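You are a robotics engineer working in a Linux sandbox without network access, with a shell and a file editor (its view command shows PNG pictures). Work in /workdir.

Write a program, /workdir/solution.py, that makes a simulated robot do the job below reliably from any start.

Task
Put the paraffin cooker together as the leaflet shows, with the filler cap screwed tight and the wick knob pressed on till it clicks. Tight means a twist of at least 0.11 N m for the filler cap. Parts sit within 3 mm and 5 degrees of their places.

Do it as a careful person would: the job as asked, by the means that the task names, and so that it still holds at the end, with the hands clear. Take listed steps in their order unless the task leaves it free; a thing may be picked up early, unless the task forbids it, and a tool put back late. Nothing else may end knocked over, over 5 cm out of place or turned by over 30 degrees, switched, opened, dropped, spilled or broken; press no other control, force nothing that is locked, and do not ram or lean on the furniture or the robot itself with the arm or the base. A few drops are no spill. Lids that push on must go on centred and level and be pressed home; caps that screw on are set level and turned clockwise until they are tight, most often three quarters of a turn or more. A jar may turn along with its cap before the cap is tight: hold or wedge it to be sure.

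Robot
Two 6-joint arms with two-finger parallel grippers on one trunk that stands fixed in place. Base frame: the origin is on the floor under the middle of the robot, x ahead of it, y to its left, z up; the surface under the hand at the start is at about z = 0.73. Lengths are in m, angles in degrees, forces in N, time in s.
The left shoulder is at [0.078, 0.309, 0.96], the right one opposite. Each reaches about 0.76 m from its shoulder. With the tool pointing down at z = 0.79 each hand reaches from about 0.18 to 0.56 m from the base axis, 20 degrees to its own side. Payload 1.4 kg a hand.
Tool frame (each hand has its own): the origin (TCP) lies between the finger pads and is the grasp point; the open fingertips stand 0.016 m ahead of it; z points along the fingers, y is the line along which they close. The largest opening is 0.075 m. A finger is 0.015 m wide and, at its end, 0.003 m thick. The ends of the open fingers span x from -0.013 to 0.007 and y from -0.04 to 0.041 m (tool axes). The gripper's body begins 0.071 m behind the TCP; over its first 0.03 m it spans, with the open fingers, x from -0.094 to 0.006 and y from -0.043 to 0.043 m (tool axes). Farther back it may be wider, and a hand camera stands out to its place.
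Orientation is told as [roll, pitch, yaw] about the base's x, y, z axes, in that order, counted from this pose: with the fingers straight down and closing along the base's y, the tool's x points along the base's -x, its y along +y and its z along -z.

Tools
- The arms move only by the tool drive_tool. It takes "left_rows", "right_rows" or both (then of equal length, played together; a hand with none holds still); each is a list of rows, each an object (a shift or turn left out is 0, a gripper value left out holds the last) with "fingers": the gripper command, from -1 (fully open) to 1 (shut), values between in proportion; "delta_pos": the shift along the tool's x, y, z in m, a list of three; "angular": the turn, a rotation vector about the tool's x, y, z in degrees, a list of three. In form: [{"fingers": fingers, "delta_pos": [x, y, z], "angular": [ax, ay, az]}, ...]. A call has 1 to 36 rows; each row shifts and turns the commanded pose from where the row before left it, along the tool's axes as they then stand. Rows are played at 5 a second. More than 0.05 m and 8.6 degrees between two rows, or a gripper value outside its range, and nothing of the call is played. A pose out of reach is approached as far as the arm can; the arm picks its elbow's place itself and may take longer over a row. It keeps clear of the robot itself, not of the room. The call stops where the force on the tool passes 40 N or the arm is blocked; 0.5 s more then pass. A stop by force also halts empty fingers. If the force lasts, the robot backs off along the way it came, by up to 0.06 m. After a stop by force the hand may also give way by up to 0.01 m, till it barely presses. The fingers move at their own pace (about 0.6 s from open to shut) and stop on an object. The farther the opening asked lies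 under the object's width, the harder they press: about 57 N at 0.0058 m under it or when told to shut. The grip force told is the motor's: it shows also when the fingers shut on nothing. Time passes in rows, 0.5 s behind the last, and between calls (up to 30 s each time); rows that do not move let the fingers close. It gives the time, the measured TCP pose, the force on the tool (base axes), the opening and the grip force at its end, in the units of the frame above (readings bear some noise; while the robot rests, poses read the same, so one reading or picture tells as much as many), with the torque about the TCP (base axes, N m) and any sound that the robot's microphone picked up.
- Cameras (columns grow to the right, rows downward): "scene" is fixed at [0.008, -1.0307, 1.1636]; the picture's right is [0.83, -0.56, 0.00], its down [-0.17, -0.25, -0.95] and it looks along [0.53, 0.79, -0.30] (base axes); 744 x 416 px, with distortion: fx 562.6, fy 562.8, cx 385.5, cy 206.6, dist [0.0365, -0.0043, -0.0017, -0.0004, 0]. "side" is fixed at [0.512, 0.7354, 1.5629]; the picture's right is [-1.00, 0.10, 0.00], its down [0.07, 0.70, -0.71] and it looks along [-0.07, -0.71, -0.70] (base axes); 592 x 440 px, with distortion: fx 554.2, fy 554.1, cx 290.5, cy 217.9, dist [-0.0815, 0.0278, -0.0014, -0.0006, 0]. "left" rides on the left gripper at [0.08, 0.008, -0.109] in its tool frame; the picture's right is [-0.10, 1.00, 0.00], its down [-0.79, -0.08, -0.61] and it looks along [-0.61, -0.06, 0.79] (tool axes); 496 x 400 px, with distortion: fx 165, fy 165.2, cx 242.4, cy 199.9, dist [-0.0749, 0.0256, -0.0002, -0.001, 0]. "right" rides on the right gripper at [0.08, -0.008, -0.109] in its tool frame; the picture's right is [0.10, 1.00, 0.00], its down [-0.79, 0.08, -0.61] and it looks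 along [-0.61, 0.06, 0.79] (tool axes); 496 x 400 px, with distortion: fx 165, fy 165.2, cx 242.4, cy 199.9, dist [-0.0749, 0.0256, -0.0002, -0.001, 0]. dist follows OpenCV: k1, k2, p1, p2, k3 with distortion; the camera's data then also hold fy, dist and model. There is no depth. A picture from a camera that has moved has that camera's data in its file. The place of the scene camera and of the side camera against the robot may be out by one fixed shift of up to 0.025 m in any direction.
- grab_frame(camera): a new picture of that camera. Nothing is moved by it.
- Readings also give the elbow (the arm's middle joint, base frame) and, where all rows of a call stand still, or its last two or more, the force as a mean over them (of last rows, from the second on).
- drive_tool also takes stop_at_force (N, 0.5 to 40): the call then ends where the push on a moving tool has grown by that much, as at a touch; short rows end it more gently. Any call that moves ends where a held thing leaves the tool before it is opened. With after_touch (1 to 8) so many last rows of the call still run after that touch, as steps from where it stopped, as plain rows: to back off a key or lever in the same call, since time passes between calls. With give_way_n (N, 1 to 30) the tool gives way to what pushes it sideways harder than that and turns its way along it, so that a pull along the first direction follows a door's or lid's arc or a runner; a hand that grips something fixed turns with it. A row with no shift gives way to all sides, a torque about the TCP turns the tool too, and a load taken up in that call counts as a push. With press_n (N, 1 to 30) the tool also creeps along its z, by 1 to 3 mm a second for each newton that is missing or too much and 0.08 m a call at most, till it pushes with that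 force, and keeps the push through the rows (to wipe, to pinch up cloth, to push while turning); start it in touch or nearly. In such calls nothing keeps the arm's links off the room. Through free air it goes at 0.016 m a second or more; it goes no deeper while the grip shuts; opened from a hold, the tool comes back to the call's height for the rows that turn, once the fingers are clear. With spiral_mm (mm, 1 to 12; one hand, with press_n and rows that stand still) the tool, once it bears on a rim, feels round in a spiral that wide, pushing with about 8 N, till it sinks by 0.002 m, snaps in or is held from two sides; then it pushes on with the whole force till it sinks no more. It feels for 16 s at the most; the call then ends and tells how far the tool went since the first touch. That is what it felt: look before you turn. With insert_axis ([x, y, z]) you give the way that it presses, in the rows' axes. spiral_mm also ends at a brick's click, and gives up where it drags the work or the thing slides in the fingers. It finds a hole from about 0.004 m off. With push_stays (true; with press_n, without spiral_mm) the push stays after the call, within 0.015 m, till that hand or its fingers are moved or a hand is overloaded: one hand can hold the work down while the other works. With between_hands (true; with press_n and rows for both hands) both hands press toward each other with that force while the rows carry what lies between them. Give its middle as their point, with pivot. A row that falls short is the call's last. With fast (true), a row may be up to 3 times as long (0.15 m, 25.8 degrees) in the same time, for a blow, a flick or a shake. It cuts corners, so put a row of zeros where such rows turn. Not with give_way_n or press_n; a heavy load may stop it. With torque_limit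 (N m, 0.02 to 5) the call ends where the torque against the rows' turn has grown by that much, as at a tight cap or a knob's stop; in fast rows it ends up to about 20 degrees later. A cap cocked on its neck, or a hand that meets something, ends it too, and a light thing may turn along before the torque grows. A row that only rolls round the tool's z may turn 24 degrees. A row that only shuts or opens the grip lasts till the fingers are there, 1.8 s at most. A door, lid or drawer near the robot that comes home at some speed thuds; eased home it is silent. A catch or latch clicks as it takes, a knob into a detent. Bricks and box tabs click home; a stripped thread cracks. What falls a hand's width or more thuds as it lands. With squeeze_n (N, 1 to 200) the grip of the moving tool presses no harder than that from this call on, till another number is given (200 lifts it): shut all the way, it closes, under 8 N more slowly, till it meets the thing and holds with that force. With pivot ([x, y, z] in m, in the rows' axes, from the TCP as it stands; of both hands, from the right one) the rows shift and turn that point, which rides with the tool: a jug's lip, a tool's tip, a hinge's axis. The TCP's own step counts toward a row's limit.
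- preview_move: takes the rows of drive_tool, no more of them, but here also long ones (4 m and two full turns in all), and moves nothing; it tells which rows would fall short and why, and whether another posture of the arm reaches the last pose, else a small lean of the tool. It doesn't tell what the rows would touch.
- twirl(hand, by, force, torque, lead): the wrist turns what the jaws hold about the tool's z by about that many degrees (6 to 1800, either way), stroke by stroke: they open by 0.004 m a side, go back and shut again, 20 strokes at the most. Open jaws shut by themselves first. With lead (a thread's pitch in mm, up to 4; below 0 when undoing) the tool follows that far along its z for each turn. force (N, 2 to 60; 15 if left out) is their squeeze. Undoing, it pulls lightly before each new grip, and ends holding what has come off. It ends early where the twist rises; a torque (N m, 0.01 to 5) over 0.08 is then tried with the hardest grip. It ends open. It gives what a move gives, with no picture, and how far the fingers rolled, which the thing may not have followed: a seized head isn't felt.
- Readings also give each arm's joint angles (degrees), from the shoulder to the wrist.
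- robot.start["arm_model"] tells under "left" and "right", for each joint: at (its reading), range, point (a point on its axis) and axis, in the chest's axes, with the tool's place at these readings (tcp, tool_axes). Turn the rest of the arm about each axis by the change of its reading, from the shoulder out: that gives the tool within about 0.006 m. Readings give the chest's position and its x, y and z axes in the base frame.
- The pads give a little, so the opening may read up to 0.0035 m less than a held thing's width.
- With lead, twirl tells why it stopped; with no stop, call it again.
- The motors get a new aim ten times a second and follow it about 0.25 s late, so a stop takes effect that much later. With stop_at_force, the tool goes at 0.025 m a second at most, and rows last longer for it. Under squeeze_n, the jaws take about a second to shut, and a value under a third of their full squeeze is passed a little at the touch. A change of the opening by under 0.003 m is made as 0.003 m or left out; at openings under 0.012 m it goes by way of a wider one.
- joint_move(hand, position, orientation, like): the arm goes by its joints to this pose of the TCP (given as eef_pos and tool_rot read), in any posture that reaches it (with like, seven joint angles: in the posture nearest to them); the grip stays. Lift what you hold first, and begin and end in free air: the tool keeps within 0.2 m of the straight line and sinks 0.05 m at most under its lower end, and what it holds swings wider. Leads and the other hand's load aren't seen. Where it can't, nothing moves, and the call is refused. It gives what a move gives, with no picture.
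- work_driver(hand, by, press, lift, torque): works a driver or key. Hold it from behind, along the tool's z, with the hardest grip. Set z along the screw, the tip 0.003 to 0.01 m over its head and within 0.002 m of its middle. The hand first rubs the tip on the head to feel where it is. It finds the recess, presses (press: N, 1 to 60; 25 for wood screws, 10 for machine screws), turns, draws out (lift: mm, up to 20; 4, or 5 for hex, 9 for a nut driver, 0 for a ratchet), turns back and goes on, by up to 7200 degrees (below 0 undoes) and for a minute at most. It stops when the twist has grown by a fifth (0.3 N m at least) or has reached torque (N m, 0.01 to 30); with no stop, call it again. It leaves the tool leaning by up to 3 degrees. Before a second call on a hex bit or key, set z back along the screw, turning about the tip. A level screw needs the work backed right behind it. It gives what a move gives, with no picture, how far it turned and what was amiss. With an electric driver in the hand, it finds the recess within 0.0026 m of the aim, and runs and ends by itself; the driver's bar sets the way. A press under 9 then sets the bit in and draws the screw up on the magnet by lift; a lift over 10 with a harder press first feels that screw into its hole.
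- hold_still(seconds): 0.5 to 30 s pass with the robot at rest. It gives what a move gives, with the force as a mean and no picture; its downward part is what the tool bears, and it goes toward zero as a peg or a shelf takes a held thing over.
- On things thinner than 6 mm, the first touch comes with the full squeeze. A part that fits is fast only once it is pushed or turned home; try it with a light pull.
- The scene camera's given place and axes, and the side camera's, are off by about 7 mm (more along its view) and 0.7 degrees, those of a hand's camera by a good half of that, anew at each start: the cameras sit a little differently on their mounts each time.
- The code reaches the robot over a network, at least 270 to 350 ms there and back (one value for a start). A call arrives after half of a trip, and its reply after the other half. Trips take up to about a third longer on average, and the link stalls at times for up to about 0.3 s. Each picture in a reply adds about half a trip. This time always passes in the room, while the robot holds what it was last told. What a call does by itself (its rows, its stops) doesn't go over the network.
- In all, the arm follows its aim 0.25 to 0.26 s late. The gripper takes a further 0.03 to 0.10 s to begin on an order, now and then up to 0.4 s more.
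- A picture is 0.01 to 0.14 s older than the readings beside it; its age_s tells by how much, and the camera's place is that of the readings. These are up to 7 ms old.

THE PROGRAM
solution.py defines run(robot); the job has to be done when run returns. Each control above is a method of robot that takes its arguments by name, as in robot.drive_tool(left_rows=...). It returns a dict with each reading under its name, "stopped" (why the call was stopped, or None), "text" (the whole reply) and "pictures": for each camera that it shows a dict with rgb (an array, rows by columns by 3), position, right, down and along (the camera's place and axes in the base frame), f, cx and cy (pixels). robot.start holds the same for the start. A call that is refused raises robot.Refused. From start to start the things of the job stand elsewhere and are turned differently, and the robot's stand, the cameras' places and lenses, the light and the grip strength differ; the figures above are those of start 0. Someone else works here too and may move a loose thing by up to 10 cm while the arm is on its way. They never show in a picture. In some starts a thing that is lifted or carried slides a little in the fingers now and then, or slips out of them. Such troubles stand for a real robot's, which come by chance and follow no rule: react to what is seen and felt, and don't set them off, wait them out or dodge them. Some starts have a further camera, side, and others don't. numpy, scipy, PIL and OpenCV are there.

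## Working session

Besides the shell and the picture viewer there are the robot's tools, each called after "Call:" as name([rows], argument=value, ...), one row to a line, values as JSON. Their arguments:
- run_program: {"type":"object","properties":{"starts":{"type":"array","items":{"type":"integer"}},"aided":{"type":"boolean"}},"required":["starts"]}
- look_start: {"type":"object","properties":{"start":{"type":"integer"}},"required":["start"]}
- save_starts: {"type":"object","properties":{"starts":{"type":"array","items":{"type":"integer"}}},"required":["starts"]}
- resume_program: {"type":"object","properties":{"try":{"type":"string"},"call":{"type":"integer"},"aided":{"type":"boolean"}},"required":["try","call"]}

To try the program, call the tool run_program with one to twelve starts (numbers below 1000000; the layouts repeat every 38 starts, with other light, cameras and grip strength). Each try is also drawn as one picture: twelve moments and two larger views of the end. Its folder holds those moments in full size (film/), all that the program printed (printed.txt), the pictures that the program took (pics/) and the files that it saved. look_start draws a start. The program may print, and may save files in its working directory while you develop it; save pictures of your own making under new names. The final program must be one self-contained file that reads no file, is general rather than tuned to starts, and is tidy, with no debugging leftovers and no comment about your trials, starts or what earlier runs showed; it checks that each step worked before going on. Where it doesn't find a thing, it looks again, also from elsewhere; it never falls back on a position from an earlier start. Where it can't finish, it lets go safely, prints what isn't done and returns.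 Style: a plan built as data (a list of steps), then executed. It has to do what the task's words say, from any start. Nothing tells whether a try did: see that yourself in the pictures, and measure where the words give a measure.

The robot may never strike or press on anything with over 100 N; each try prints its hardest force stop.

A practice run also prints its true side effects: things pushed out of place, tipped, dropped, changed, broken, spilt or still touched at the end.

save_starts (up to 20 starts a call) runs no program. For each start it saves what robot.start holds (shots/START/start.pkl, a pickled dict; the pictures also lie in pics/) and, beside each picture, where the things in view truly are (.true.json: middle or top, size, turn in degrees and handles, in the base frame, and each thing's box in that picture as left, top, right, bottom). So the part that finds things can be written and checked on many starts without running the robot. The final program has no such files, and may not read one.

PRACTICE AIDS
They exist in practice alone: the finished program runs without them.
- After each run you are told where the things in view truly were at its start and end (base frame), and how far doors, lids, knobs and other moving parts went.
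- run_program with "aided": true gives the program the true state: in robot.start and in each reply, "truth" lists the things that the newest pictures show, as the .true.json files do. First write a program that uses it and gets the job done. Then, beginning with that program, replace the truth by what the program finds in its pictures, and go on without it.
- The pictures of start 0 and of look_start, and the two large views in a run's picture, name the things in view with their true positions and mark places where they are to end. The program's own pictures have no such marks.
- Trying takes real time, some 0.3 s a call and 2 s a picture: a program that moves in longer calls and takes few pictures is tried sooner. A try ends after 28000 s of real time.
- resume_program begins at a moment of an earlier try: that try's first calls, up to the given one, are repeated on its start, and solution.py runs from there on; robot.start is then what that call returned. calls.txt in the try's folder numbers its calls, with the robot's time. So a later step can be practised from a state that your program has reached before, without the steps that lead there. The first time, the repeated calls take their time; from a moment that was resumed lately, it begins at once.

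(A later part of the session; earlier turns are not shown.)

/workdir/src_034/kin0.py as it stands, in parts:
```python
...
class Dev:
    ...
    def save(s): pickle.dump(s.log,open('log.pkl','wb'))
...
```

```bash
cd /workdir; ls runs/034_start1066/pics/*.png | tail -70 | xargs -n1 basename | tr '\n' ' '; grep -n "find_sockets" -B30 -A25 src/*.py | grep -v "^src/work.py-3[3-6][0-9]" | head -150; grep -n "def find_heading" -A40 src/*.py
```

```text
601_left.png 605_right.png 607_right.png 610_right.png 612_right.png 615_left.png 618_left.png 627_left.png 630_left.png 635_left.png 640_right.png 642_right.png 644_right.png 646_right.png 649_left.png 653_left.png 662_left.png 666_left.png 671_left.png 676_right.png 678_right.png 680_right.png 682_right.png 685_left.png 688_left.png 697_left.png 700_left.png 706_left.png 710_right.png 712_right.png 714_right.png 716_right.png 719_left.png 722_left.png 732_left.png 736_left.png 743_left.png 747_right.png 749_right.png 751_right.png 753_right.png 756_left.png 759_left.png 769_left.png 772_left.png 778_left.png 783_right.png 785_right.png 787_right.png 789_right.png 792_left.png 796_left.png 806_left.png 809_left.png 815_left.png 819_right.png 821_right.png 824_right.png 826_right.png 829_left.png 832_left.png 841_left.png 845_left.png 851_left.png 855_right.png 857_right.png 859_right.png 861_right.png 865_left.png 868_left.png src/work.py-211-        self.tracker.loosen(part, spread, pinch)
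src/work.py-212-        self.tracker.loosen_along(part, across * 0.002)
src/work.py-213-        axis = pinch[2] * UP
src/work.py-214-        row = np.zeros(len(self.tracker.cov))
src/work.py-215-        row[part.slots] = np.r_[across, np.cross(axis, across)]
src/work.py-216-        self.tracker.constrain(row, -apply(part.pose, axis)[1] - hand.way.grip.offset[1], 0.0005)
src/work.py-217-
src/work.py-218-    # ----- setting down
src/work.py-219-
src/work.py-220-    def aim_at(self, hand, seat):
src/work.py-221-        """A function that gives the tool's frame for each height of the held part over a seat."""
src/work.py-222-        def aim(turn):
src/work.py-223-            return lambda height: turned(seat.frame(height), turn) @ hand.way.landing @ inverse(hand.held.pose)
src/work.py-224-
src/work.py-225-        room, load = self.room(hand, parked=True), hand.bare(hand.way.grip.release)
src/work.py-226-        aims = [aim(turn) for turn in seat.turns[::6 if hand.held.kind.keyed and seat.base else 1]]
src/work.py-227-        strains = [hand.strain(room, rising(aim(seat.floor), seat.rise), load, 0) for aim in aims]
src/work.py-228-        if not np.isfinite(min(strains)):
src/work.py-229-            raise NoWay(f'the {hand.name} hand cannot bring the {hand.held.name} there')
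src/work.py-230-        return aims[np.argmin(strains)]
src/work.py-231-
src/work.py-232-    def set_down(self, hand, seat):
src/work.py-233-        part, base, aim = hand.held, [seat.base] if seat.base else [], self.aim_at(hand, seat)
src/work.py-234-        part.perches += [seat.frame(height)[:3, 3] for height in (seat.floor, seat.mouth) if base]
src/work.py-235-        self.park(self.other(hand))
src/work.py-236-        self.go(hand, aim(seat.over + HOVER))
src/work.py-237-        self.tracker.loosen(part, spread_of(0.3, 0.3, 0.4, 0.2))
src/work.py-238-        self.look(hand, *base, part)
src/work.py-239-        if part.kind is TOP and base:
src/work.py-240-            self.hover(hand, seat)
src/work.py:241:            self.find_sockets(hand)
src/work.py-242-        aim = self.hover(hand, seat)
src/work.py-243-        hand.heard = ''
src/work.py-244-        for enter, aside in self.entries(hand, seat, aim):
src/work.py-245-            hand.lower(aim(seat.mouth + 0.005))
src/work.py-246-            self.look(hand, *base)
src/work.py-247-            if enter(hand, seat, aim, aside):
src/work.py-248-                return self.let_go(hand, seat)
src/work.py-249-            if base:
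src/work.py-250-                self.caught_on_rim(hand, seat)
src/work.py-251-            # Lifting from the command unbends the wrist, which would wedge the part in its seat.
src/work.py-252-            rise = max(seat.mouth + 0.016 - seat.height(hand), 0.004) + hand.lag[2]
src/work.py-253-            hand.glide(shifted(hand.actual(hand.command), rise * UP), step=0.005)
src/work.py-254-            self.look(hand, *base, part)
src/work.py-255-        hand.glide(aim(seat.over + HOVER), step=0.005)
src/work.py-256-        raise Trouble(f'the {part.name} does not go into its place')
src/work.py-257-
src/work.py-258-    def hover(self, hand, seat):
src/work.py-259-        """Holds the part level over its seat; gives the aim for it."""
src/work.py-260-        aim = self.aim_at(hand, seat)
src/work.py-261-        if span(hand.tool, aim(seat.over + HOVER))[1] > 10 * DEG:
src/work.py-262-            self.go(hand, aim(seat.over + HOVER))
src/work.py-263-        hand.glide(aim(seat.over + HOVER))
src/work.py-264-        return aim
src/work.py-265-
src/work.py-266-    def entries(self, hand, seat, aim):
--
src/work.py-304-        if unhindered:
src/work.py-305-            trim = trim + np.clip(seat.offset(hand) - off, -0.003, 0.003)
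src/work.py-306-            hand.touch_down(shifted(aim(seat.floor - 0.005), trim), 0.007)
src/work.py-307-        return seat.has(hand)
src/work.py-308-
src/work.py-309-    def caught_on_rim(self, hand, seat):
src/work.py-310-        """A part that meets its seat's rim too soon is lower, and so farther from the camera, than was thought."""
src/work.py-311-        part, gap = hand.held, seat.mouth - seat.height(hand)
src/work.py-312-        self.centre_in_hand(hand, spread_of(0.5, 0.5, 1, 0.5))
src/work.py-313-        self.tracker.loosen_along(part, unit(apply(inverse(part.pose), hand.eye[:3, 3])) * 0.003)
src/work.py-314-        if -0.005 < gap < -0.001:
src/work.py-315-            height = (self.tracker.sensitivity(part) - self.tracker.sensitivity(seat.base))[2]
src/work.py-316-            self.tracker.constrain(height, gap, 0.0005)
src/work.py-317-        self.tracker.loosen(seat.base, spread_of(0.5, 0, 0, 0.3))
src/work.py-318-
src/work.py-319-    def let_go(self, hand, seat):
src/work.py-320-        part, way, foot = hand.held, hand.way, hand.foot
src/work.py-321-        clearing = way.clearing(part.kind, part.world) + 0.003 * UP
src/work.py-322-        if seat.base is not None:
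src/work.py-323-            self.tracker.loosen(seat.base, spread_of(0.7, 0, 0, 0.5))
src/work.py-324-        hand.slide(hand.reading)
src/work.py-325-        hand.jaws(way.grip.release)
src/work.py-326-        hand.held = None
src/work.py-327-        if seat.base is None:
src/work.py-328-            self.tracker.put(part, None, on_table(*foot[:2, 3], heading(foot)) @ way.rest, ON_TABLE)
src/work.py-329-        else:
src/work.py:334:    def find_sockets(self, hand):
src/scene.py:166:    def find_heading(self, thing, kind, shots, period):
src/scene.py-167-        """Turns a thing about its axis to where the pictures show its details and the parts on it."""
src/scene.py-168-        clues, turns = [Clues(shot, []) for shot in shots], np.arange(-period / 2, period / 2, 2) * DEG
src/scene.py-169-        shapes = [(kind, np.eye(4)), *((part.kind, part.pose) for part in self.parts
src/scene.py-170-                                       if part.parent is thing and part.kind in (KNOB, CAP))]
src/scene.py-171-        values = [sum(scores(clues, shape, (turned(thing.world, turn) @ pose)[None])[0] for shape, pose in shapes)
src/scene.py-172-                  for turn in turns]
src/scene.py-173-        self.tracker.turn(thing, turns[np.argmax(values)])
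src/scene.py-174-        self.tracker.loosen(thing, spread_of(0, 0, 0, 2))
src/scene.py-175-        return max(values)
src/scene.py-176-
src/scene.py-177-    def clues(self, thing, shots):
src/scene.py-178-        known = [t for t in self.tracker.known() if thing not in (t, t.parent) and not isinstance(t.parent, Hand)]
src/scene.py-179-        return [Clues(shot, known) for shot in shots], Room([(t.world, t.kind) for t in known])
src/scene.py-180-
src/scene.py-181-    def places_for(self, thing, shots, area, attitudes, least=FOUND):
src/scene.py-182-        """Where the pictures seem to show a thing on the table, clear of the known things; the likeliest first."""
src/scene.py-183-        kind = {RACK: FULL_RACK, TANK: TANK_BODY}.get(thing.kind, thing.kind)
src/scene.py-184-        clues, room = self.clues(thing, shots)
src/scene.py-185-        return [T for value, T in likely_places(clues, kind, area, np.clip(kind.radius / 8, 0.003, 0.005), attitudes)
src/scene.py-186-                if value > least and room.admits(kind, T)]
src/scene.py-187-
src/scene.py-188-    def find(self, thing, shots, area=WORKTOP, turns=(0,)):
src/scene.py-189-        """Searches pictures for a thing that stands on the table."""
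src/scene.py-190-        least = FAINT if thing is self.tank else FOUND
src/scene.py-191-        places = self.places_for(thing, shots, area, [on_table(0, 0, turn * DEG) for turn in turns], least)
src/scene.py-192-        if not places:
src/scene.py-193-            return False
src/scene.py-194-        self.tracker.put(thing, None, places[0], ON_TABLE)
src/scene.py-195-        if thing.kind in (TANK, POT_STAND):
src/scene.py-196-            self.find_heading(thing, thing.kind, shots, 360 if thing is self.tank else 90)
src/scene.py-197-        if thing is self.rack and self.legs[0].pose is None:
src/scene.py-198-            thing.kind = FULL_RACK
src/scene.py-199-            self.settle(shots, thing)
src/scene.py-200-            thing.kind = RACK
src/scene.py-201-            for leg, at in zip(self.legs, RACK_HOLES):
src/scene.py-202-                self.tracker.put(leg, thing, frame(np.r_[at, IN_RACK[2]] * MM), spread_of(0.4, 0.2, 0.5, 0.1))
src/scene.py-203-        elif thing not in self.others and not self.settle(shots, thing) and thing is self.tank:
src/scene.py-204-            thing.lose()
src/scene.py-205-        return not thing.lost
src/scene.py-206-
```

View /workdir/runs/034_start1066/film.png

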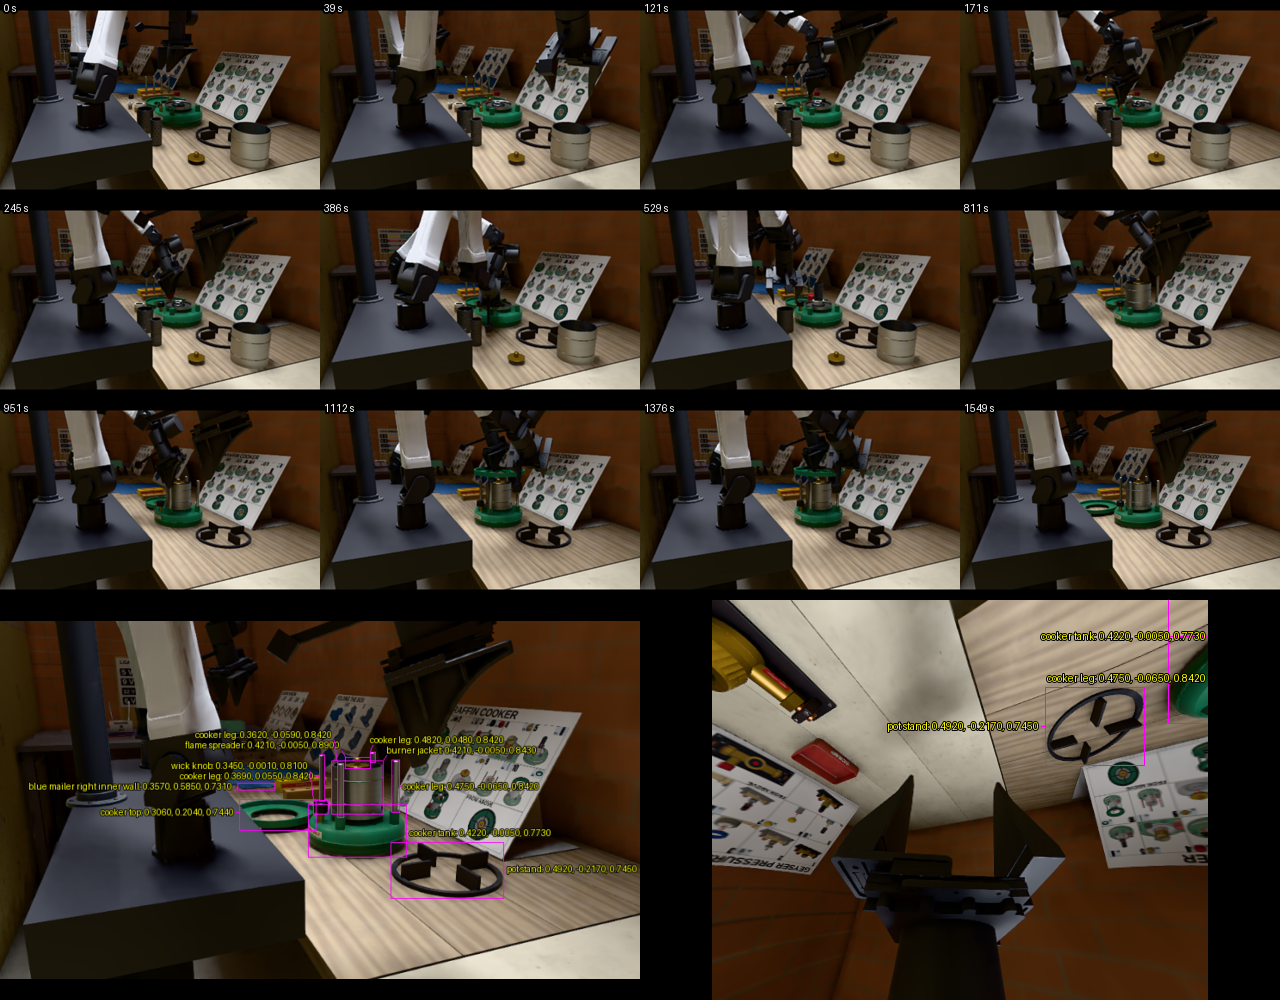

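View /workdir/runs/034_start1071/film.png

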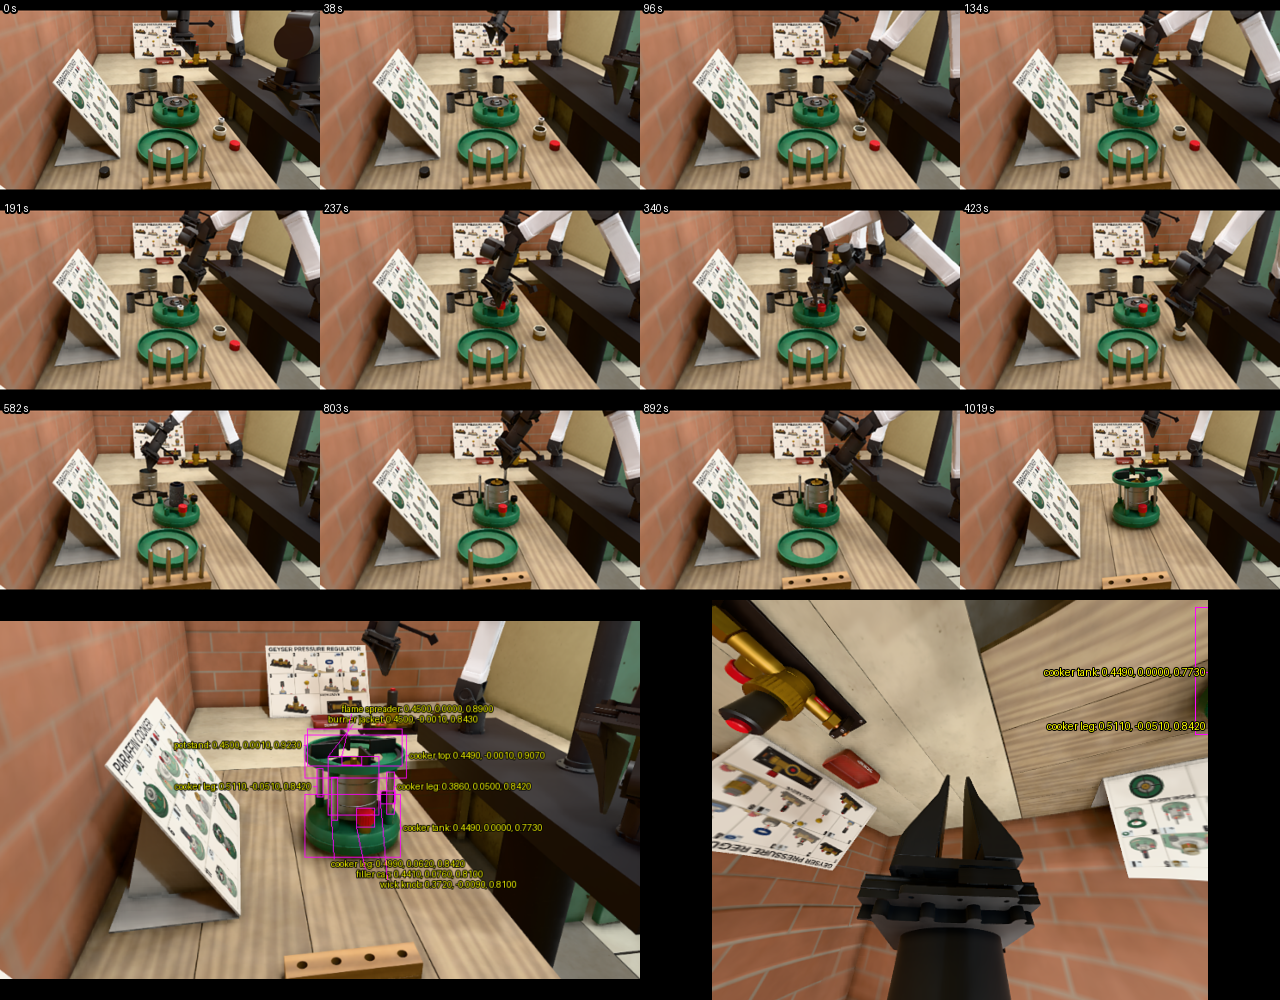

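```bash
cd /workdir; python -c "
from PIL import Image
import numpy as np
n=['605','607','610','612','640','642','644','646']
ims=[Image.open(f'runs/034_start1066/pics/{k}_right.png').convert('RGB') for k in n]
W=Image.new('RGB',(496*4,800))
for i,im in enumerate(ims): W.paste(im,(496*(i%4),400*(i//4)))
W.save('/tmp/s1066.png')
c=[np.asarray(im.crop((140,100,360,260)).resize((880,640),Image.BICUBIC)) for im in ims[:4]]
Image.fromarray(np.vstack([np.hstack(c[:2]),np.hstack(c[2:])])).save('/tmp/s1066c.png')
"; grep -n "TOP_SOCKETS\|TOP_ASIDE" src/*.py; grep -n "^def scores" -A40 src/*.py; grep -n "^class Clues" -A50 src/*.py; ls *.py src
```

```text
src/parts.py:155:TOP_SOCKETS = Kind(90, 12, [Lathe([(0, 0), (9.6, 0), (9.6, 11.6)], '.S.', DARK, at) for at in SOCKETS])
src/parts.py:156:TOP_ASIDE = Kind(99, 28, [*TOP_SOCKETS.solids, Lathe([(0, 11.6), (98.5, 11.6), (98.5, 28.5), (0, 28.5)], '.Ss.', DARK)])
src/work.py:351:            if self.find_heading(part, TOP_SOCKETS, [shot], 90) > 0.2:
src/work.py:352:                part.kind = TOP_ASIDE
src/find.py:104:def scores(clues, kind, poses):
src/find.py-105-    """How well the pictures speak for a shape at each of these places."""
src/find.py-106-    edge, edge_share, colour, colour_share = sum(c.evidence(kind, poses) for c in clues)
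src/find.py-107-    if not kind.solids:
src/find.py-108-        return colour / (colour_share + 0.3)
src/find.py-109-    return edge / (edge_share + 0.3) * (0.25 + 0.75 * colour / (colour_share + 0.05) if len(kind.spots) else 1)
src/find.py-110-
src/find.py-111-
src/find.py-112-def likely_places(clues, kind, area, step, attitudes=(on_table(0, 0),)):
src/find.py-113-    """The best place in each tile of the table within (x0, x1, y0, y1), with its score, the best first."""
src/find.py-114-    side = step * int(np.ceil(0.08 / step))
src/find.py-115-    offsets = np.stack(np.meshgrid(*[np.arange(0, side - 1e-6, step)] * 2), -1).reshape(-1, 2)
src/find.py-116-    found = []
src/find.py-117-    for x in np.arange(area[0], area[1], side):
src/find.py-118-        for y in np.arange(area[2], area[3], side):
src/find.py-119-            for T in attitudes:
src/find.py-120-                poses = np.tile(T, (len(offsets), 1, 1))
src/find.py-121-                poses[:, :2, 3] += offsets + (x, y)
src/find.py-122-                values = scores(clues, kind, poses)
src/find.py-123-                found.append((values.max(), poses[values.argmax()]))
src/find.py-124-    found.sort(key=lambda entry: -entry[0])
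src/find.py-125-    places = [apply(T, kind.middle) for _, T in found]
src/find.py-126-    return [entry for i, entry in enumerate(found[:40])
src/find.py-127-            if all(np.linalg.norm(places[i] - other) > 0.02 for other in places[:i])]
src/find.py-128-
src/find.py-129-
src/find.py:7:class Clues:
src/find.py-8-    """What a picture tells a search: the direction of its edges, its colours and what is in the way."""
src/find.py-9-
src/find.py-10-    def __init__(self, shot, things):
src/find.py-11-        self.shot, self.camera = shot, shot.camera
src/find.py-12-        image = shot.picture.smooth
src/find.py-13-        du, dv = (cv2.Sobel(image, -1, *order, scale=1 / 8) for order in ((1, 0), (0, 1)))
src/find.py-14-        power = (du * du + dv * dv).sum(-1) + 60
src/find.py-15-        doubled = np.dstack([(du * du - dv * dv).sum(-1) / power, 2 * (du * dv).sum(-1) / power])
src/find.py-16-        self.edges = np.dstack([cv2.GaussianBlur(doubled, (0, 0), 0.6), self.depth(things)])
src/find.py-17-        r, g, b = np.moveaxis(image + 10, -1, 0)
src/find.py-18-        total = r + g + b
src/find.py-19-        red, yellow, bright = (r - g) / total, (r + g - 2 * b) / 2 / total, total / 3
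src/find.py-20-        grey = ramp(yellow, 0.085, 0.04) * ramp(np.abs(red), 0.1, 0.05)
src/find.py-21-        dark = np.maximum(ramp(bright, 100, 55), grey * ramp(bright, 170, 120)) * ramp(red, -0.15, -0.05)
src/find.py-22-        self.colours = {GREEN: ramp((g - np.maximum(r, b)) / total, 0.02, 0.08), RED: ramp(red, 0.15, 0.27), DARK: dark,
src/find.py-23-                        LIGHT: grey * ramp(bright, 80, 140), BRASS: ramp(yellow, 0.11, 0.22) * ramp(red, 0.3, 0.2)}
src/find.py-24-
src/find.py-25-    def depth(self, things):
src/find.py-26-        """For each pixel, how far away the gripper or a known thing blocks the view."""
src/find.py-27-        picture = self.shot.picture
src/find.py-28-        depth = np.full(picture.rgb.shape[:2], 9, np.float32)
src/find.py-29-        back = inverse(self.camera)
src/find.py-30-        covers = [(apply(inverse(self.shot.arm.eye), block.corners), 0) for block in self.shot.blocks]
src/find.py-31-        covers += [(apply(back @ thing.world, thing.kind.balls[:, :3]), np.linalg.norm(apply(back, thing.place)))
src/find.py-32-                   for thing in things if thing.kind.solid]
src/find.py-33-        for X, far in sorted(covers, key=lambda cover: -cover[1]):
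src/find.py-34-            X = X[X[:, 2] > 0.25 * np.linalg.norm(X, axis=1)]
src/find.py-35-            if len(X) > 2:
src/find.py-36-                hull = cv2.convexHull(picture.project(X).astype(np.int32))
src/find.py-37-                cv2.fillConvexPoly(depth, hull, far)
src/find.py-38-                cv2.polylines(depth, [hull], True, far, 3 if far else 7)
src/find.py-39-        depth[:2] = depth[-2:] = depth[:, :2] = depth[:, -2:] = 0
src/find.py-40-        return depth
src/find.py-41-
src/find.py-42-    def evidence(self, kind, poses):
src/find.py-43-        """Sums over the edges and over the spots of a shape at places near each other.
src/find.py-44-
src/find.py-45-        The rows are: agreement of the edges, their share in view, and the same for the spots.
src/find.py-46-        """
src/find.py-47-        picture, sums = self.shot.picture, np.zeros((4, len(poses)), np.float32)
src/find.py-48-        back = inverse(self.camera)
src/find.py-49-        mean = frame(poses[:, :3, 3].mean(0), poses[0, :3, :3])
src/find.py-50-        T = back @ mean
src/find.py-51-        centre = apply(T, kind.middle)
src/find.py-52-        far = np.linalg.norm(centre)
src/find.py-53-        if far > 0.62 + kind.radius or centre[2] < 0.4 * far or not picture.inside(picture.project(centre), -40):
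src/find.py-54-            return sums
src/find.py-55-        moves = ((poses[:, :3, 3] - mean[:3, 3]) @ back[:3, :3].T).astype(np.float32)[:, None]
src/find.py-56-
src/find.py-57-        def seen(points):
ba.py
capinfo.py
dev.py
dev2.py
e1.py
e10.py
e11.py
e12.py
e13.py
e14.py
e2.py
e3.py
e4.py
e5.py
e6.py
e7.py
e8.py
e9.py
ed.py
fake.py
fd.py
fitshape.py
mont.py
plan.py
pr.py
rebuild.py
rect.py
relinfo.py
replay.py
show.py
solution.py
st.py
swell.py
t1.py
t10.py
t11.py
t12.py
t13.py
t14.py
t15.py
t16.py
t17.py
t18.py
t19.py
t2.py
t20.py
t21.py
t22.py
t23.py
t24.py
t25.py
t26.py
t27.py
t28.py
t29.py
t3.py
t30.py
t31.py
t32.py
t33.py
t34.py
t35.py
t36.py
t37.py
t38.py
t39.py
t4.py
t40.py
t41.py
t42.py
t43.py
t44.py
t45.py
t46.py
t47.py
t48.py
t49.py
t5.py
t50.py
t51.py
t52.py
t53.py
t54.py
t55.py
t56.py
t57.py
t58.py
t59.py
t6.py
t60.py
t61.py
t62.py
t63.py
t64.py
t65.py
t66.py
t67.py
t68.py
t69.py
t7.py
t70.py
t71.py
t72.py
t73.py
t74.py
t75.py
t8.py
t9.py
tools_layout.py
tr.py

src:
arm.py
devlog.py
find.py
geom.py
hand.py
job.py
kin0.py
motion.py
parts.py
scene.py
shape.py
t_cal.py
t_ctl.py
track.py
view.py
work.py
x1.py
x10.py
x2.py
x3.py
x4.py
x5.py
x6.py
x7.py
x8.py
x9.py
xr.py
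```

View /tmp/s1066.png

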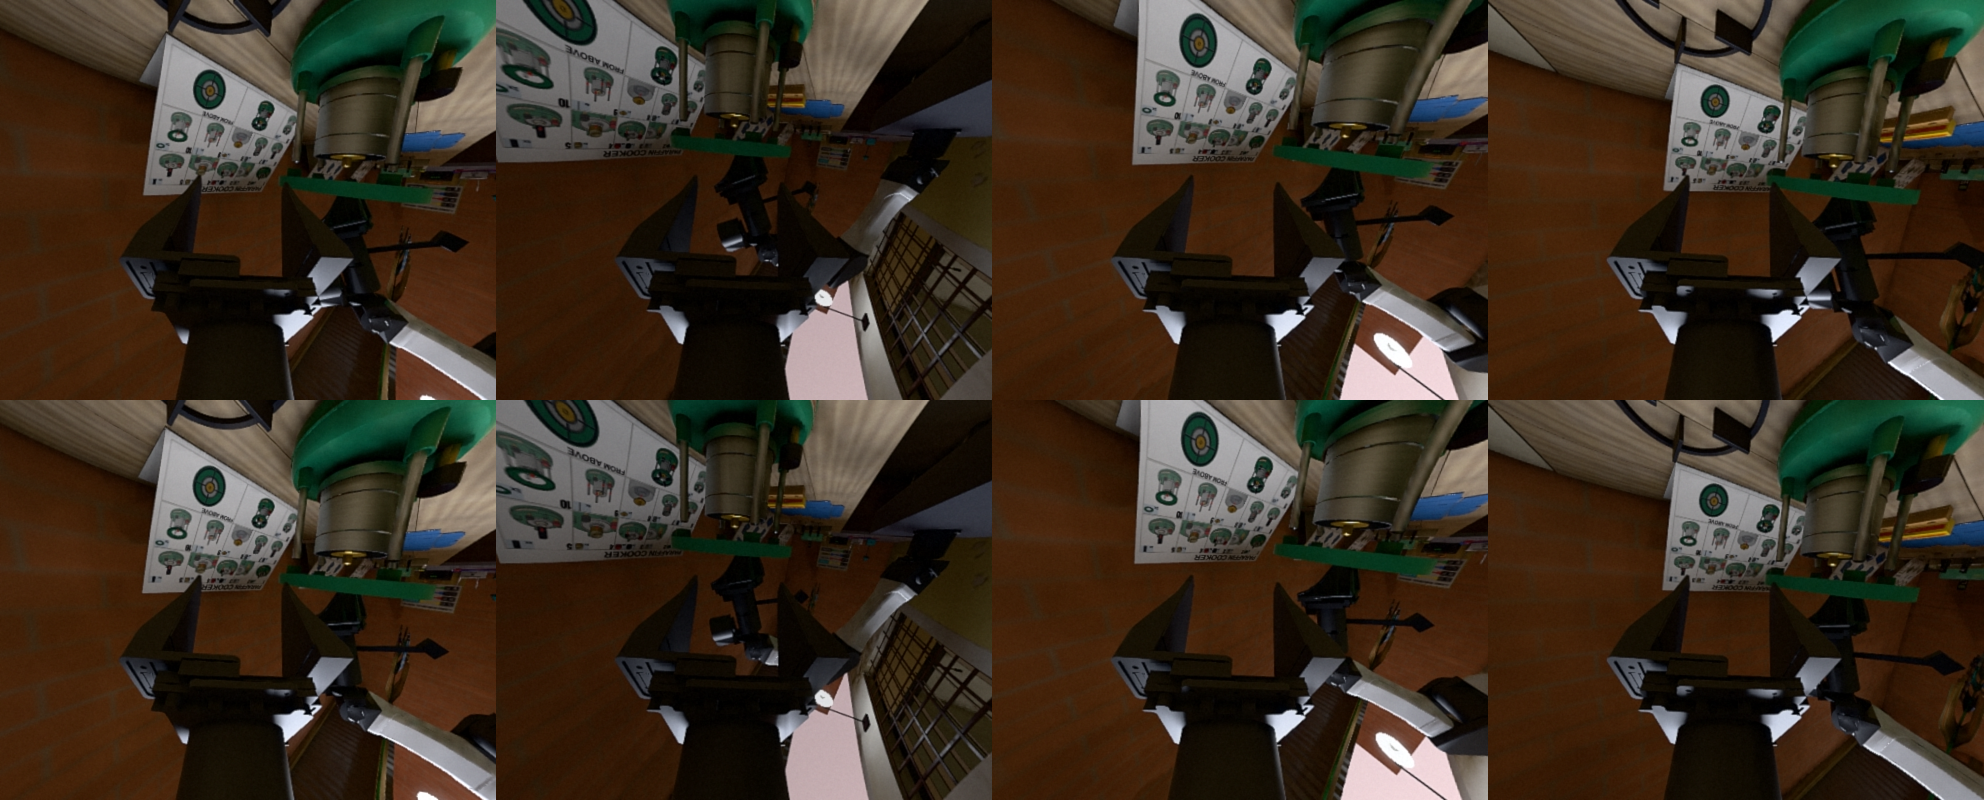

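```bash
cd /workdir; grep -n "^class Picture" -A62 src/view.py; grep -n "^class Shot" -A32 src/*.py; grep -n "def look" -A40 src/scene.py; grep -n "def follow" -A40 src/scene.py; sed -n 57,103p src/find.py; cat runs/034_start1066/pics/605_right.json; sed -n 150,157p src/parts.py
```

```text
11:class Picture:
12-    """One camera picture with its lens; points are given in the camera's frame."""
13-
14-    def __init__(self, data):
15-        self.rgb = np.asarray(data['rgb'], np.float32)
16-        self.smooth = cv2.GaussianBlur(self.rgb, (0, 0), 0.6)
17-        self.focal = np.array([data['f'], data.get('fy', data['f'])], float)
18-        self.centre = np.array([data['cx'], data['cy']], float)
19-        self.dist = np.array(data.get('dist', [0] * 5), float)
20-        u, _, vt = np.linalg.svd(np.array([data['right'], data['down'], data['along']], float).T)
21-        self.told = frame(data['position'], u @ vt)
22-
23-    def project(self, X):
24-        z = np.maximum(X[..., 2], 1e-3)
25-        x, y = X[..., 0] / z, X[..., 1] / z
26-        k1, k2, p1, p2, k3 = self.dist
27-        r = x * x + y * y
28-        q = np.minimum(r, 4.5)
29-        k = 1 + q * (k1 + q * (k2 + q * k3))
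30-        return np.stack([x * k + 2 * p1 * x * y + p2 * (r + 2 * x * x),
31-                         y * k + p1 * (r + 2 * y * y) + 2 * p2 * x * y], -1) * self.focal + self.centre
32-
33-    def inside(self, uv, margin=4):
34-        rows, columns = self.rgb.shape[:2]
35-        return ((uv >= margin) & (uv < [columns - 1 - margin, rows - 1 - margin])).all(-1)
36-
37-    def sample(self, uv):
38-        return sample(self.smooth, uv)
39-
40-    def across(self, X, tangent, outward):
41-        """Picture places of edge points and the edges' outward normals there."""
42-        uv = self.project(X)
43-        t = unit(self.project(X + 1e-4 * tangent) - uv)
44-        n = np.stack([t[..., 1], -t[..., 0]], -1)
45-        side = ((self.project(X + 1e-4 * outward) - uv) * n).sum(-1, keepdims=True)
46-        return uv, np.where(side < 0, -n, n)
47-
48-    def contrast(self, uv, normal, tint, offsets):
49-        """How strong an edge of the right colour is at each offset along the normals."""
50-        steps = np.r_[offsets[0] - 0.5, offsets, offsets[-1] + 0.5]
51-        places = uv[:, None] + normal[:, None] * steps[:, None]
52-        along = 0.8 * np.c_[-normal[:, 1], normal[:, 0]][:, None]
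53-        values = (self.sample(places + along) + self.sample(places - along)) / 2
54-        return edge_strength(values[:, :-2] - values[:, 2:], tint[:, None])
55-
56-
57-def edge_strength(step, tint):
58-    """The part of a colour step (inside less outside) that speaks for an edge of this tint."""
59-    return np.where(tint == ANY, np.linalg.norm(step, axis=-1), (step * TINTS[tint]).sum(-1) * 1.5)
60-
61-
62-def hidden(solids, points, eye):
63-    """Which points the solids hide from the eye; all in the solids' frame."""
64-    run = eye - points
65-    out = np.zeros(len(points), bool)
66-    for solid in solids:
67-        out |= solid.first_hit(points, run) < 1
68-    return out
69-
70-
71-def edge_points(solids, eye, spacing):
72-    """The edge points of a shape that the shape itself leaves in view."""
73-    rows = [r for solid in solids for r in solid.edges(eye, spacing)]
src/track.py:68:class Shot:
src/track.py-69-    """A hand camera's picture with the readings that go with it."""
src/track.py-70-
src/track.py-71-    def __init__(self, arm, data):
src/track.py-72-        self.arm, self.picture = arm, Picture(data)
src/track.py-73-        if arm.mount is None:
src/track.py-74-            arm.mount = inverse(arm.reading) @ self.picture.told
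src/track.py-75-        self.reading = arm.reading = self.picture.told @ inverse(arm.mount)
src/track.py-76-        self.blocks = hand_blocks(arm.opening)
src/track.py-77-
src/track.py-78-    @property
src/track.py-79-    def camera(self):
src/track.py-80-        return self.arm.actual(self.reading) @ self.arm.eye
src/track.py-81-
src/track.py-82-    def blocked(self, X, grow=0.003):
src/track.py-83-        """Which points (camera frame) are out of the picture or behind the gripper."""
src/track.py-84-        out = ~self.picture.inside(self.picture.project(X), 5) | (X[:, 2] < 0.42 * np.linalg.norm(X, axis=1))
src/track.py-85-        eye = self.arm.eye
src/track.py-86-        points = apply(eye, X)
src/track.py-87-        near = np.flatnonzero(~out & (points[:, 0] - eye[0, 3] < -0.45 * (points[:, 2] - eye[2, 3])))
src/track.py-88-        for block in self.blocks if len(near) else ():
src/track.py-89-            out[near] |= block.first_hit(points[near], eye[:3, 3] - points[near], grow) < 1
src/track.py-90-        return out
src/track.py-91-
src/track.py-92-
src/track.py-93-class Fit:
src/track.py-94-    """How a shape's edges sit in one picture: a correction to its pose, and how well they agree."""
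src/track.py-95-
src/track.py-96-    def __init__(self, shift, information=None, pull=None, quality=0.0, count=0):
src/track.py-97-        self.shift, self.information, self.pull = shift, information, pull
src/track.py-98-        self.quality, self.count = quality, count
src/track.py-99-
src/track.py-100-
79:    def look(self, hand, *wanted):
80-        """Takes a picture; the wanted things have to be about where they are thought to be."""
81-        shot, gone = self.shoot(hand), []
82-        for thing in wanted:
83-            held, least = isinstance(thing.parent, Hand), 0.25 if thing.fell or thing in self.trusted else 0.35
84-            fit = self.follow(shot, thing, least, SLID if held else NUDGED)
85-            if not fit.good and fit.count >= 15 and not held:
86-                gone.append(thing)
87-        for thing in (self.tank, *self.parts):
88-            if thing not in wanted and not thing.lost and thing.parent is None:
89-                if np.linalg.norm(thing.place - shot.camera[:3, 3]) < 0.36:
90-                    fit = self.follow(shot, thing, 0.45)
91-                    if fit.count >= 25 and fit.quality < 0.2 and thing not in self.trusted:
92-                        gone.append(thing)
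93-        for thing in gone:
94-            (self.rack if thing.parent is self.rack else thing).lose()
95-        if gone:
96-            raise Moved(f'the {gone[0].name} is not where it was')
97-        return shot
98-
99-    def settle(self, shots, *things):
100-        """Fits things to many pictures, the clearest fits first; gives how many were good."""
101-        left = [(shot, thing) for shot in shots for thing in things]
102-        left = [(s, t) for s, t in left if np.linalg.norm(t.place - s.camera[:3, 3]) < 0.42 + 1.5 * t.kind.radius]
103-        left.sort(key=lambda pair: np.linalg.norm(pair[1].place - pair[0].camera[:3, 3]))
104-        count = len(left)
105-        for least in (0.62, 0.55, 0.48, 0.4):
106-            for shot, thing in list(left):
107-                self.tracker.arrive(shot.arm, shot.reading)
108-                if self.follow(shot, thing, least).good:
109-                    left.remove((shot, thing))
110-        return count - len(left)
111-
112-    # ----- finding things
113-
114-    def views(self, offset=(0, 0, 0)):
115-        """The views that a free hand can take, shifted by x, y and a turn in degrees."""
116-        found = []
117-        for hand in self.hands:
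118-            room = self.room(hand, parked=True)
119-            for x, y, yaw, lean in VIEWS[hand.name] if hand.held is None else ():
--
312:    def look_for(self, thing):
313-        """Looks for a thing where it was last and near there, then all over the table from other places."""
314-        def search(views, area, least):
315-            if thing.kind.falls.grips:
316-                return self.find_loose(thing, self.survey(views), area, least)
317-            return self.find(thing, self.survey(views), area, range(-80, 91, 10) if thing is self.rack else (0,))
318-
319-        if thing.pose is not None:
320-            if self.find_perched(thing):
321-                return
322-            last = np.r_[thing.place[:2], TABLE]
323-
324-            def clearness(view):
325-                X = apply(inverse(view[1] @ view[0].eye), last + np.array(ring(0.08, 0, 0, 8))[:, :3])
326-                return (~view[0].first_shot.blocked(X) / (X * X).sum(1)).sum()
327-
328-            views = sorted(self.views(), key=clearness)[-3:]
329-            if search(sorted(views, key=lambda view: view[0].side), around(last, 0.16), SHOWN):
330-                if np.linalg.norm((thing.place - last)[:2]) < 0.005:
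331-                    self.trusted.add(thing)
332-                return
333-        if not any(search(self.views(offset), WORKTOP, least) for offset, least in zip(OTHER_VIEWS, (CLEARLY, SHOWN))):
334-            self.doubted.clear()
335-            raise Trouble(f'the {thing.name} is not to be found')
336-
337-    def take_stock(self):
338-        """Finds everything on the table."""
339-        shots = []
340-        for offset in [(0, 0, 0), *OTHER_VIEWS]:
341-            shots += self.survey(self.views(offset))
342-            if self.find_tank(shots):
343-                break
344-        else:
345-            raise Trouble('the tank is not to be found')
346-        pack, *leaflets = self.others
347-        for leaflet in leaflets:
348-            self.find(leaflet, shots, (0.5, 1.0, -0.4, 1.0))
349-        loose = [part for part in self.parts if part.kind not in (TOP, LEG)]
350-        for thing in [self.rack, pack, *sorted(loose, key=lambda part: -part.kind.radius)]:
351-            self.find(thing, shots)
352-        self.find_lost()
65:    def follow(self, shot, thing, least=0.35, slack=None):
66-        """Takes in where a picture shows a thing, which may have shifted by about `slack`."""
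67-        fit = self.tracker.measure(shot, thing)
68-        if slack is not None:
69-            loose = self.tracker.measure(shot, thing, slack)
70-            if loose.count >= 15 and loose.quality > max(fit.quality + (0.08 if fit.surprise < 5 else -0.05), 0.45):
71-                moved = self.rack if thing.parent is self.rack else thing
72-                self.tracker.loosen(moved, slack, moved.kind.middle)
73-                fit = loose
74-        fit.good = fit.count >= 15 and fit.quality > least and fit.surprise < 5
75-        if fit.good:
76-            self.tracker.accept(fit)
77-        return fit
78-
79-    def look(self, hand, *wanted):
80-        """Takes a picture; the wanted things have to be about where they are thought to be."""
81-        shot, gone = self.shoot(hand), []
82-        for thing in wanted:
83-            held, least = isinstance(thing.parent, Hand), 0.25 if thing.fell or thing in self.trusted else 0.35
84-            fit = self.follow(shot, thing, least, SLID if held else NUDGED)
85-            if not fit.good and fit.count >= 15 and not held:
86-                gone.append(thing)
87-        for thing in (self.tank, *self.parts):
88-            if thing not in wanted and not thing.lost and thing.parent is None:
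89-                if np.linalg.norm(thing.place - shot.camera[:3, 3]) < 0.36:
90-                    fit = self.follow(shot, thing, 0.45)
91-                    if fit.count >= 25 and fit.quality < 0.2 and thing not in self.trusted:
92-                        gone.append(thing)
93-        for thing in gone:
94-            (self.rack if thing.parent is self.rack else thing).lose()
95-        if gone:
96-            raise Moved(f'the {gone[0].name} is not where it was')
97-        return shot
98-
99-    def settle(self, shots, *things):
100-        """Fits things to many pictures, the clearest fits first; gives how many were good."""
101-        left = [(shot, thing) for shot in shots for thing in things]
102-        left = [(s, t) for s, t in left if np.linalg.norm(t.place - s.camera[:3, 3]) < 0.42 + 1.5 * t.kind.radius]
103-        left.sort(key=lambda pair: np.linalg.norm(pair[1].place - pair[0].camera[:3, 3]))
104-        count = len(left)
105-        for least in (0.62, 0.55, 0.48, 0.4):
        def seen(points):
            X = apply(T, points).astype(np.float32) + moves
            uv = picture.project(X)
            values = sample(self.edges, uv)
            return uv, values, (values[..., 2] ** 2 > (X * X).sum(-1)) & (X[..., 2] > 0.05)

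        E = edge_points(kind.solids, inverse(T)[:3, 3], kind.size / 8)
        E = E[np.linspace(0, len(E) - 1, min(len(E), 48)).astype(int)]
        if len(E):
            n = picture.across(apply(T, E[:, :3]), E[:, 3:6] @ T[:3, :3].T, E[:, 6:9] @ T[:3, :3].T)[1]
            _, values, visible = seen(E[:, :3])
            agreement = values[..., 0] * (n[:, 0] ** 2 - n[:, 1] ** 2) + values[..., 1] * 2 * n[:, 0] * n[:, 1]
            sums[:2] = (agreement * visible).mean(1), visible.mean(1)
        spots = kind.spots if mean[2, 2] > 0.99 or not len(kind.falls.marks) else self.marks(kind, mean)
        if len(spots):
            uv, _, visible = seen(spots[:, :3])
            sums[2:] = (self.colour(uv, spots) * visible).mean(1), visible.mean(1)
        return sums * min(1, (0.3 / far) ** 2)

    def colour(self, uv, spots):
        """How well the picture has the colours of these spots at their places."""
        tints = spots[:, 3]
        return sum(sample(self.colours[tint][..., None], uv)[..., 0] * (tints == tint) for tint in set(tints))

    def marks(self, kind, T):
        """The marks of a shape that face the camera."""
        marks = kind.falls.marks
        return marks[~hidden(kind.solids, marks[:, :3], apply(inverse(T), self.camera[:3, 3]))]

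    def marks_seen(self, kind, T):
        """How well each mark in view has its colour."""
        marks = self.marks(kind, T)
        X = apply(inverse(self.camera) @ T, marks[:, :3])
        uv = self.shot.picture.project(X)
        return (self.colour(uv, marks) + np.zeros(len(X)))[sample(self.edges, uv)[:, 2] > np.linalg.norm(X, axis=1)]

    def rim_seen(self, kind, T):
        """The contrast across the rim on a shape's underside, and how squarely that faces the camera."""
        pose, picture = inverse(self.camera) @ T, self.shot.picture
        X = apply(pose, [np.array(ring(kind.falls.rim + off, 0, 0, 16))[:, :3] for off in (-0.0025, 0.0025)])
        uv = picture.project(X)
        if not kind.falls.rim or (sample(self.edges, uv)[..., 2] < np.linalg.norm(X, axis=-1)).any():
            return 0, 0
        inside, outside = np.log(picture.sample(uv).max(-1) + 15)
        return np.abs(inside - outside).mean(), max(unit(pose[:3, 3]) @ pose[:3, 2] - 0.3, 0)


{"position": [0.3452, -0.2902, 0.9293], "right": [-0.6748, 0.7309, -0.1017], "down": [-0.199, -0.0475, 0.9789], "along": [0.7106, 0.6808, 0.1775], "f": 165.0, "cx": 242.4, "cy": 199.9, "fy": 165.2, "dist": [-0.0749, 0.0256, -0.0002, -0.001, 0], "model": "radial", "age_s": 0.048}LEG = Kind(6, 125, [rod()], grips=[Grip(12, 98)], falls=Falls((90,), 0, [Grip(12, 108)], reversible=True))
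TOP = Kind(99, 28, [Lathe([(56.2, 12.7), (98.8, 11.2), (98.8, 28.2), (96, 28.2), (96, 14.6), (56.2, 14.6),
                           (56.2, 12.7)], 'sSs..s.', GREEN)], ring(77, 15, GREEN, 12),
           bulk=[(0, 0, 55, 99, 0, 15), (0, 0, 95, 99, 0, 28)],
           grips=[Grip(44, 3, aside=y) for y in (-77, 77)], keyed=True)
TOP_SOCKETS = Kind(90, 12, [Lathe([(0, 0), (9.6, 0), (9.6, 11.6)], '.S.', DARK, at) for at in SOCKETS])
TOP_ASIDE = Kind(99, 28, [*TOP_SOCKETS.solids, Lathe([(0, 11.6), (98.5, 11.6), (98.5, 28.5), (0, 28.5)], '.Ss.', DARK)])
POT_STAND = Kind(92.5, 30.5, [Lathe([(83.8, 0), (92.5, 0), (92.5, 6.6), (83.8, 6.6), (83.8, 0)], 'ssss.', DARK),
```

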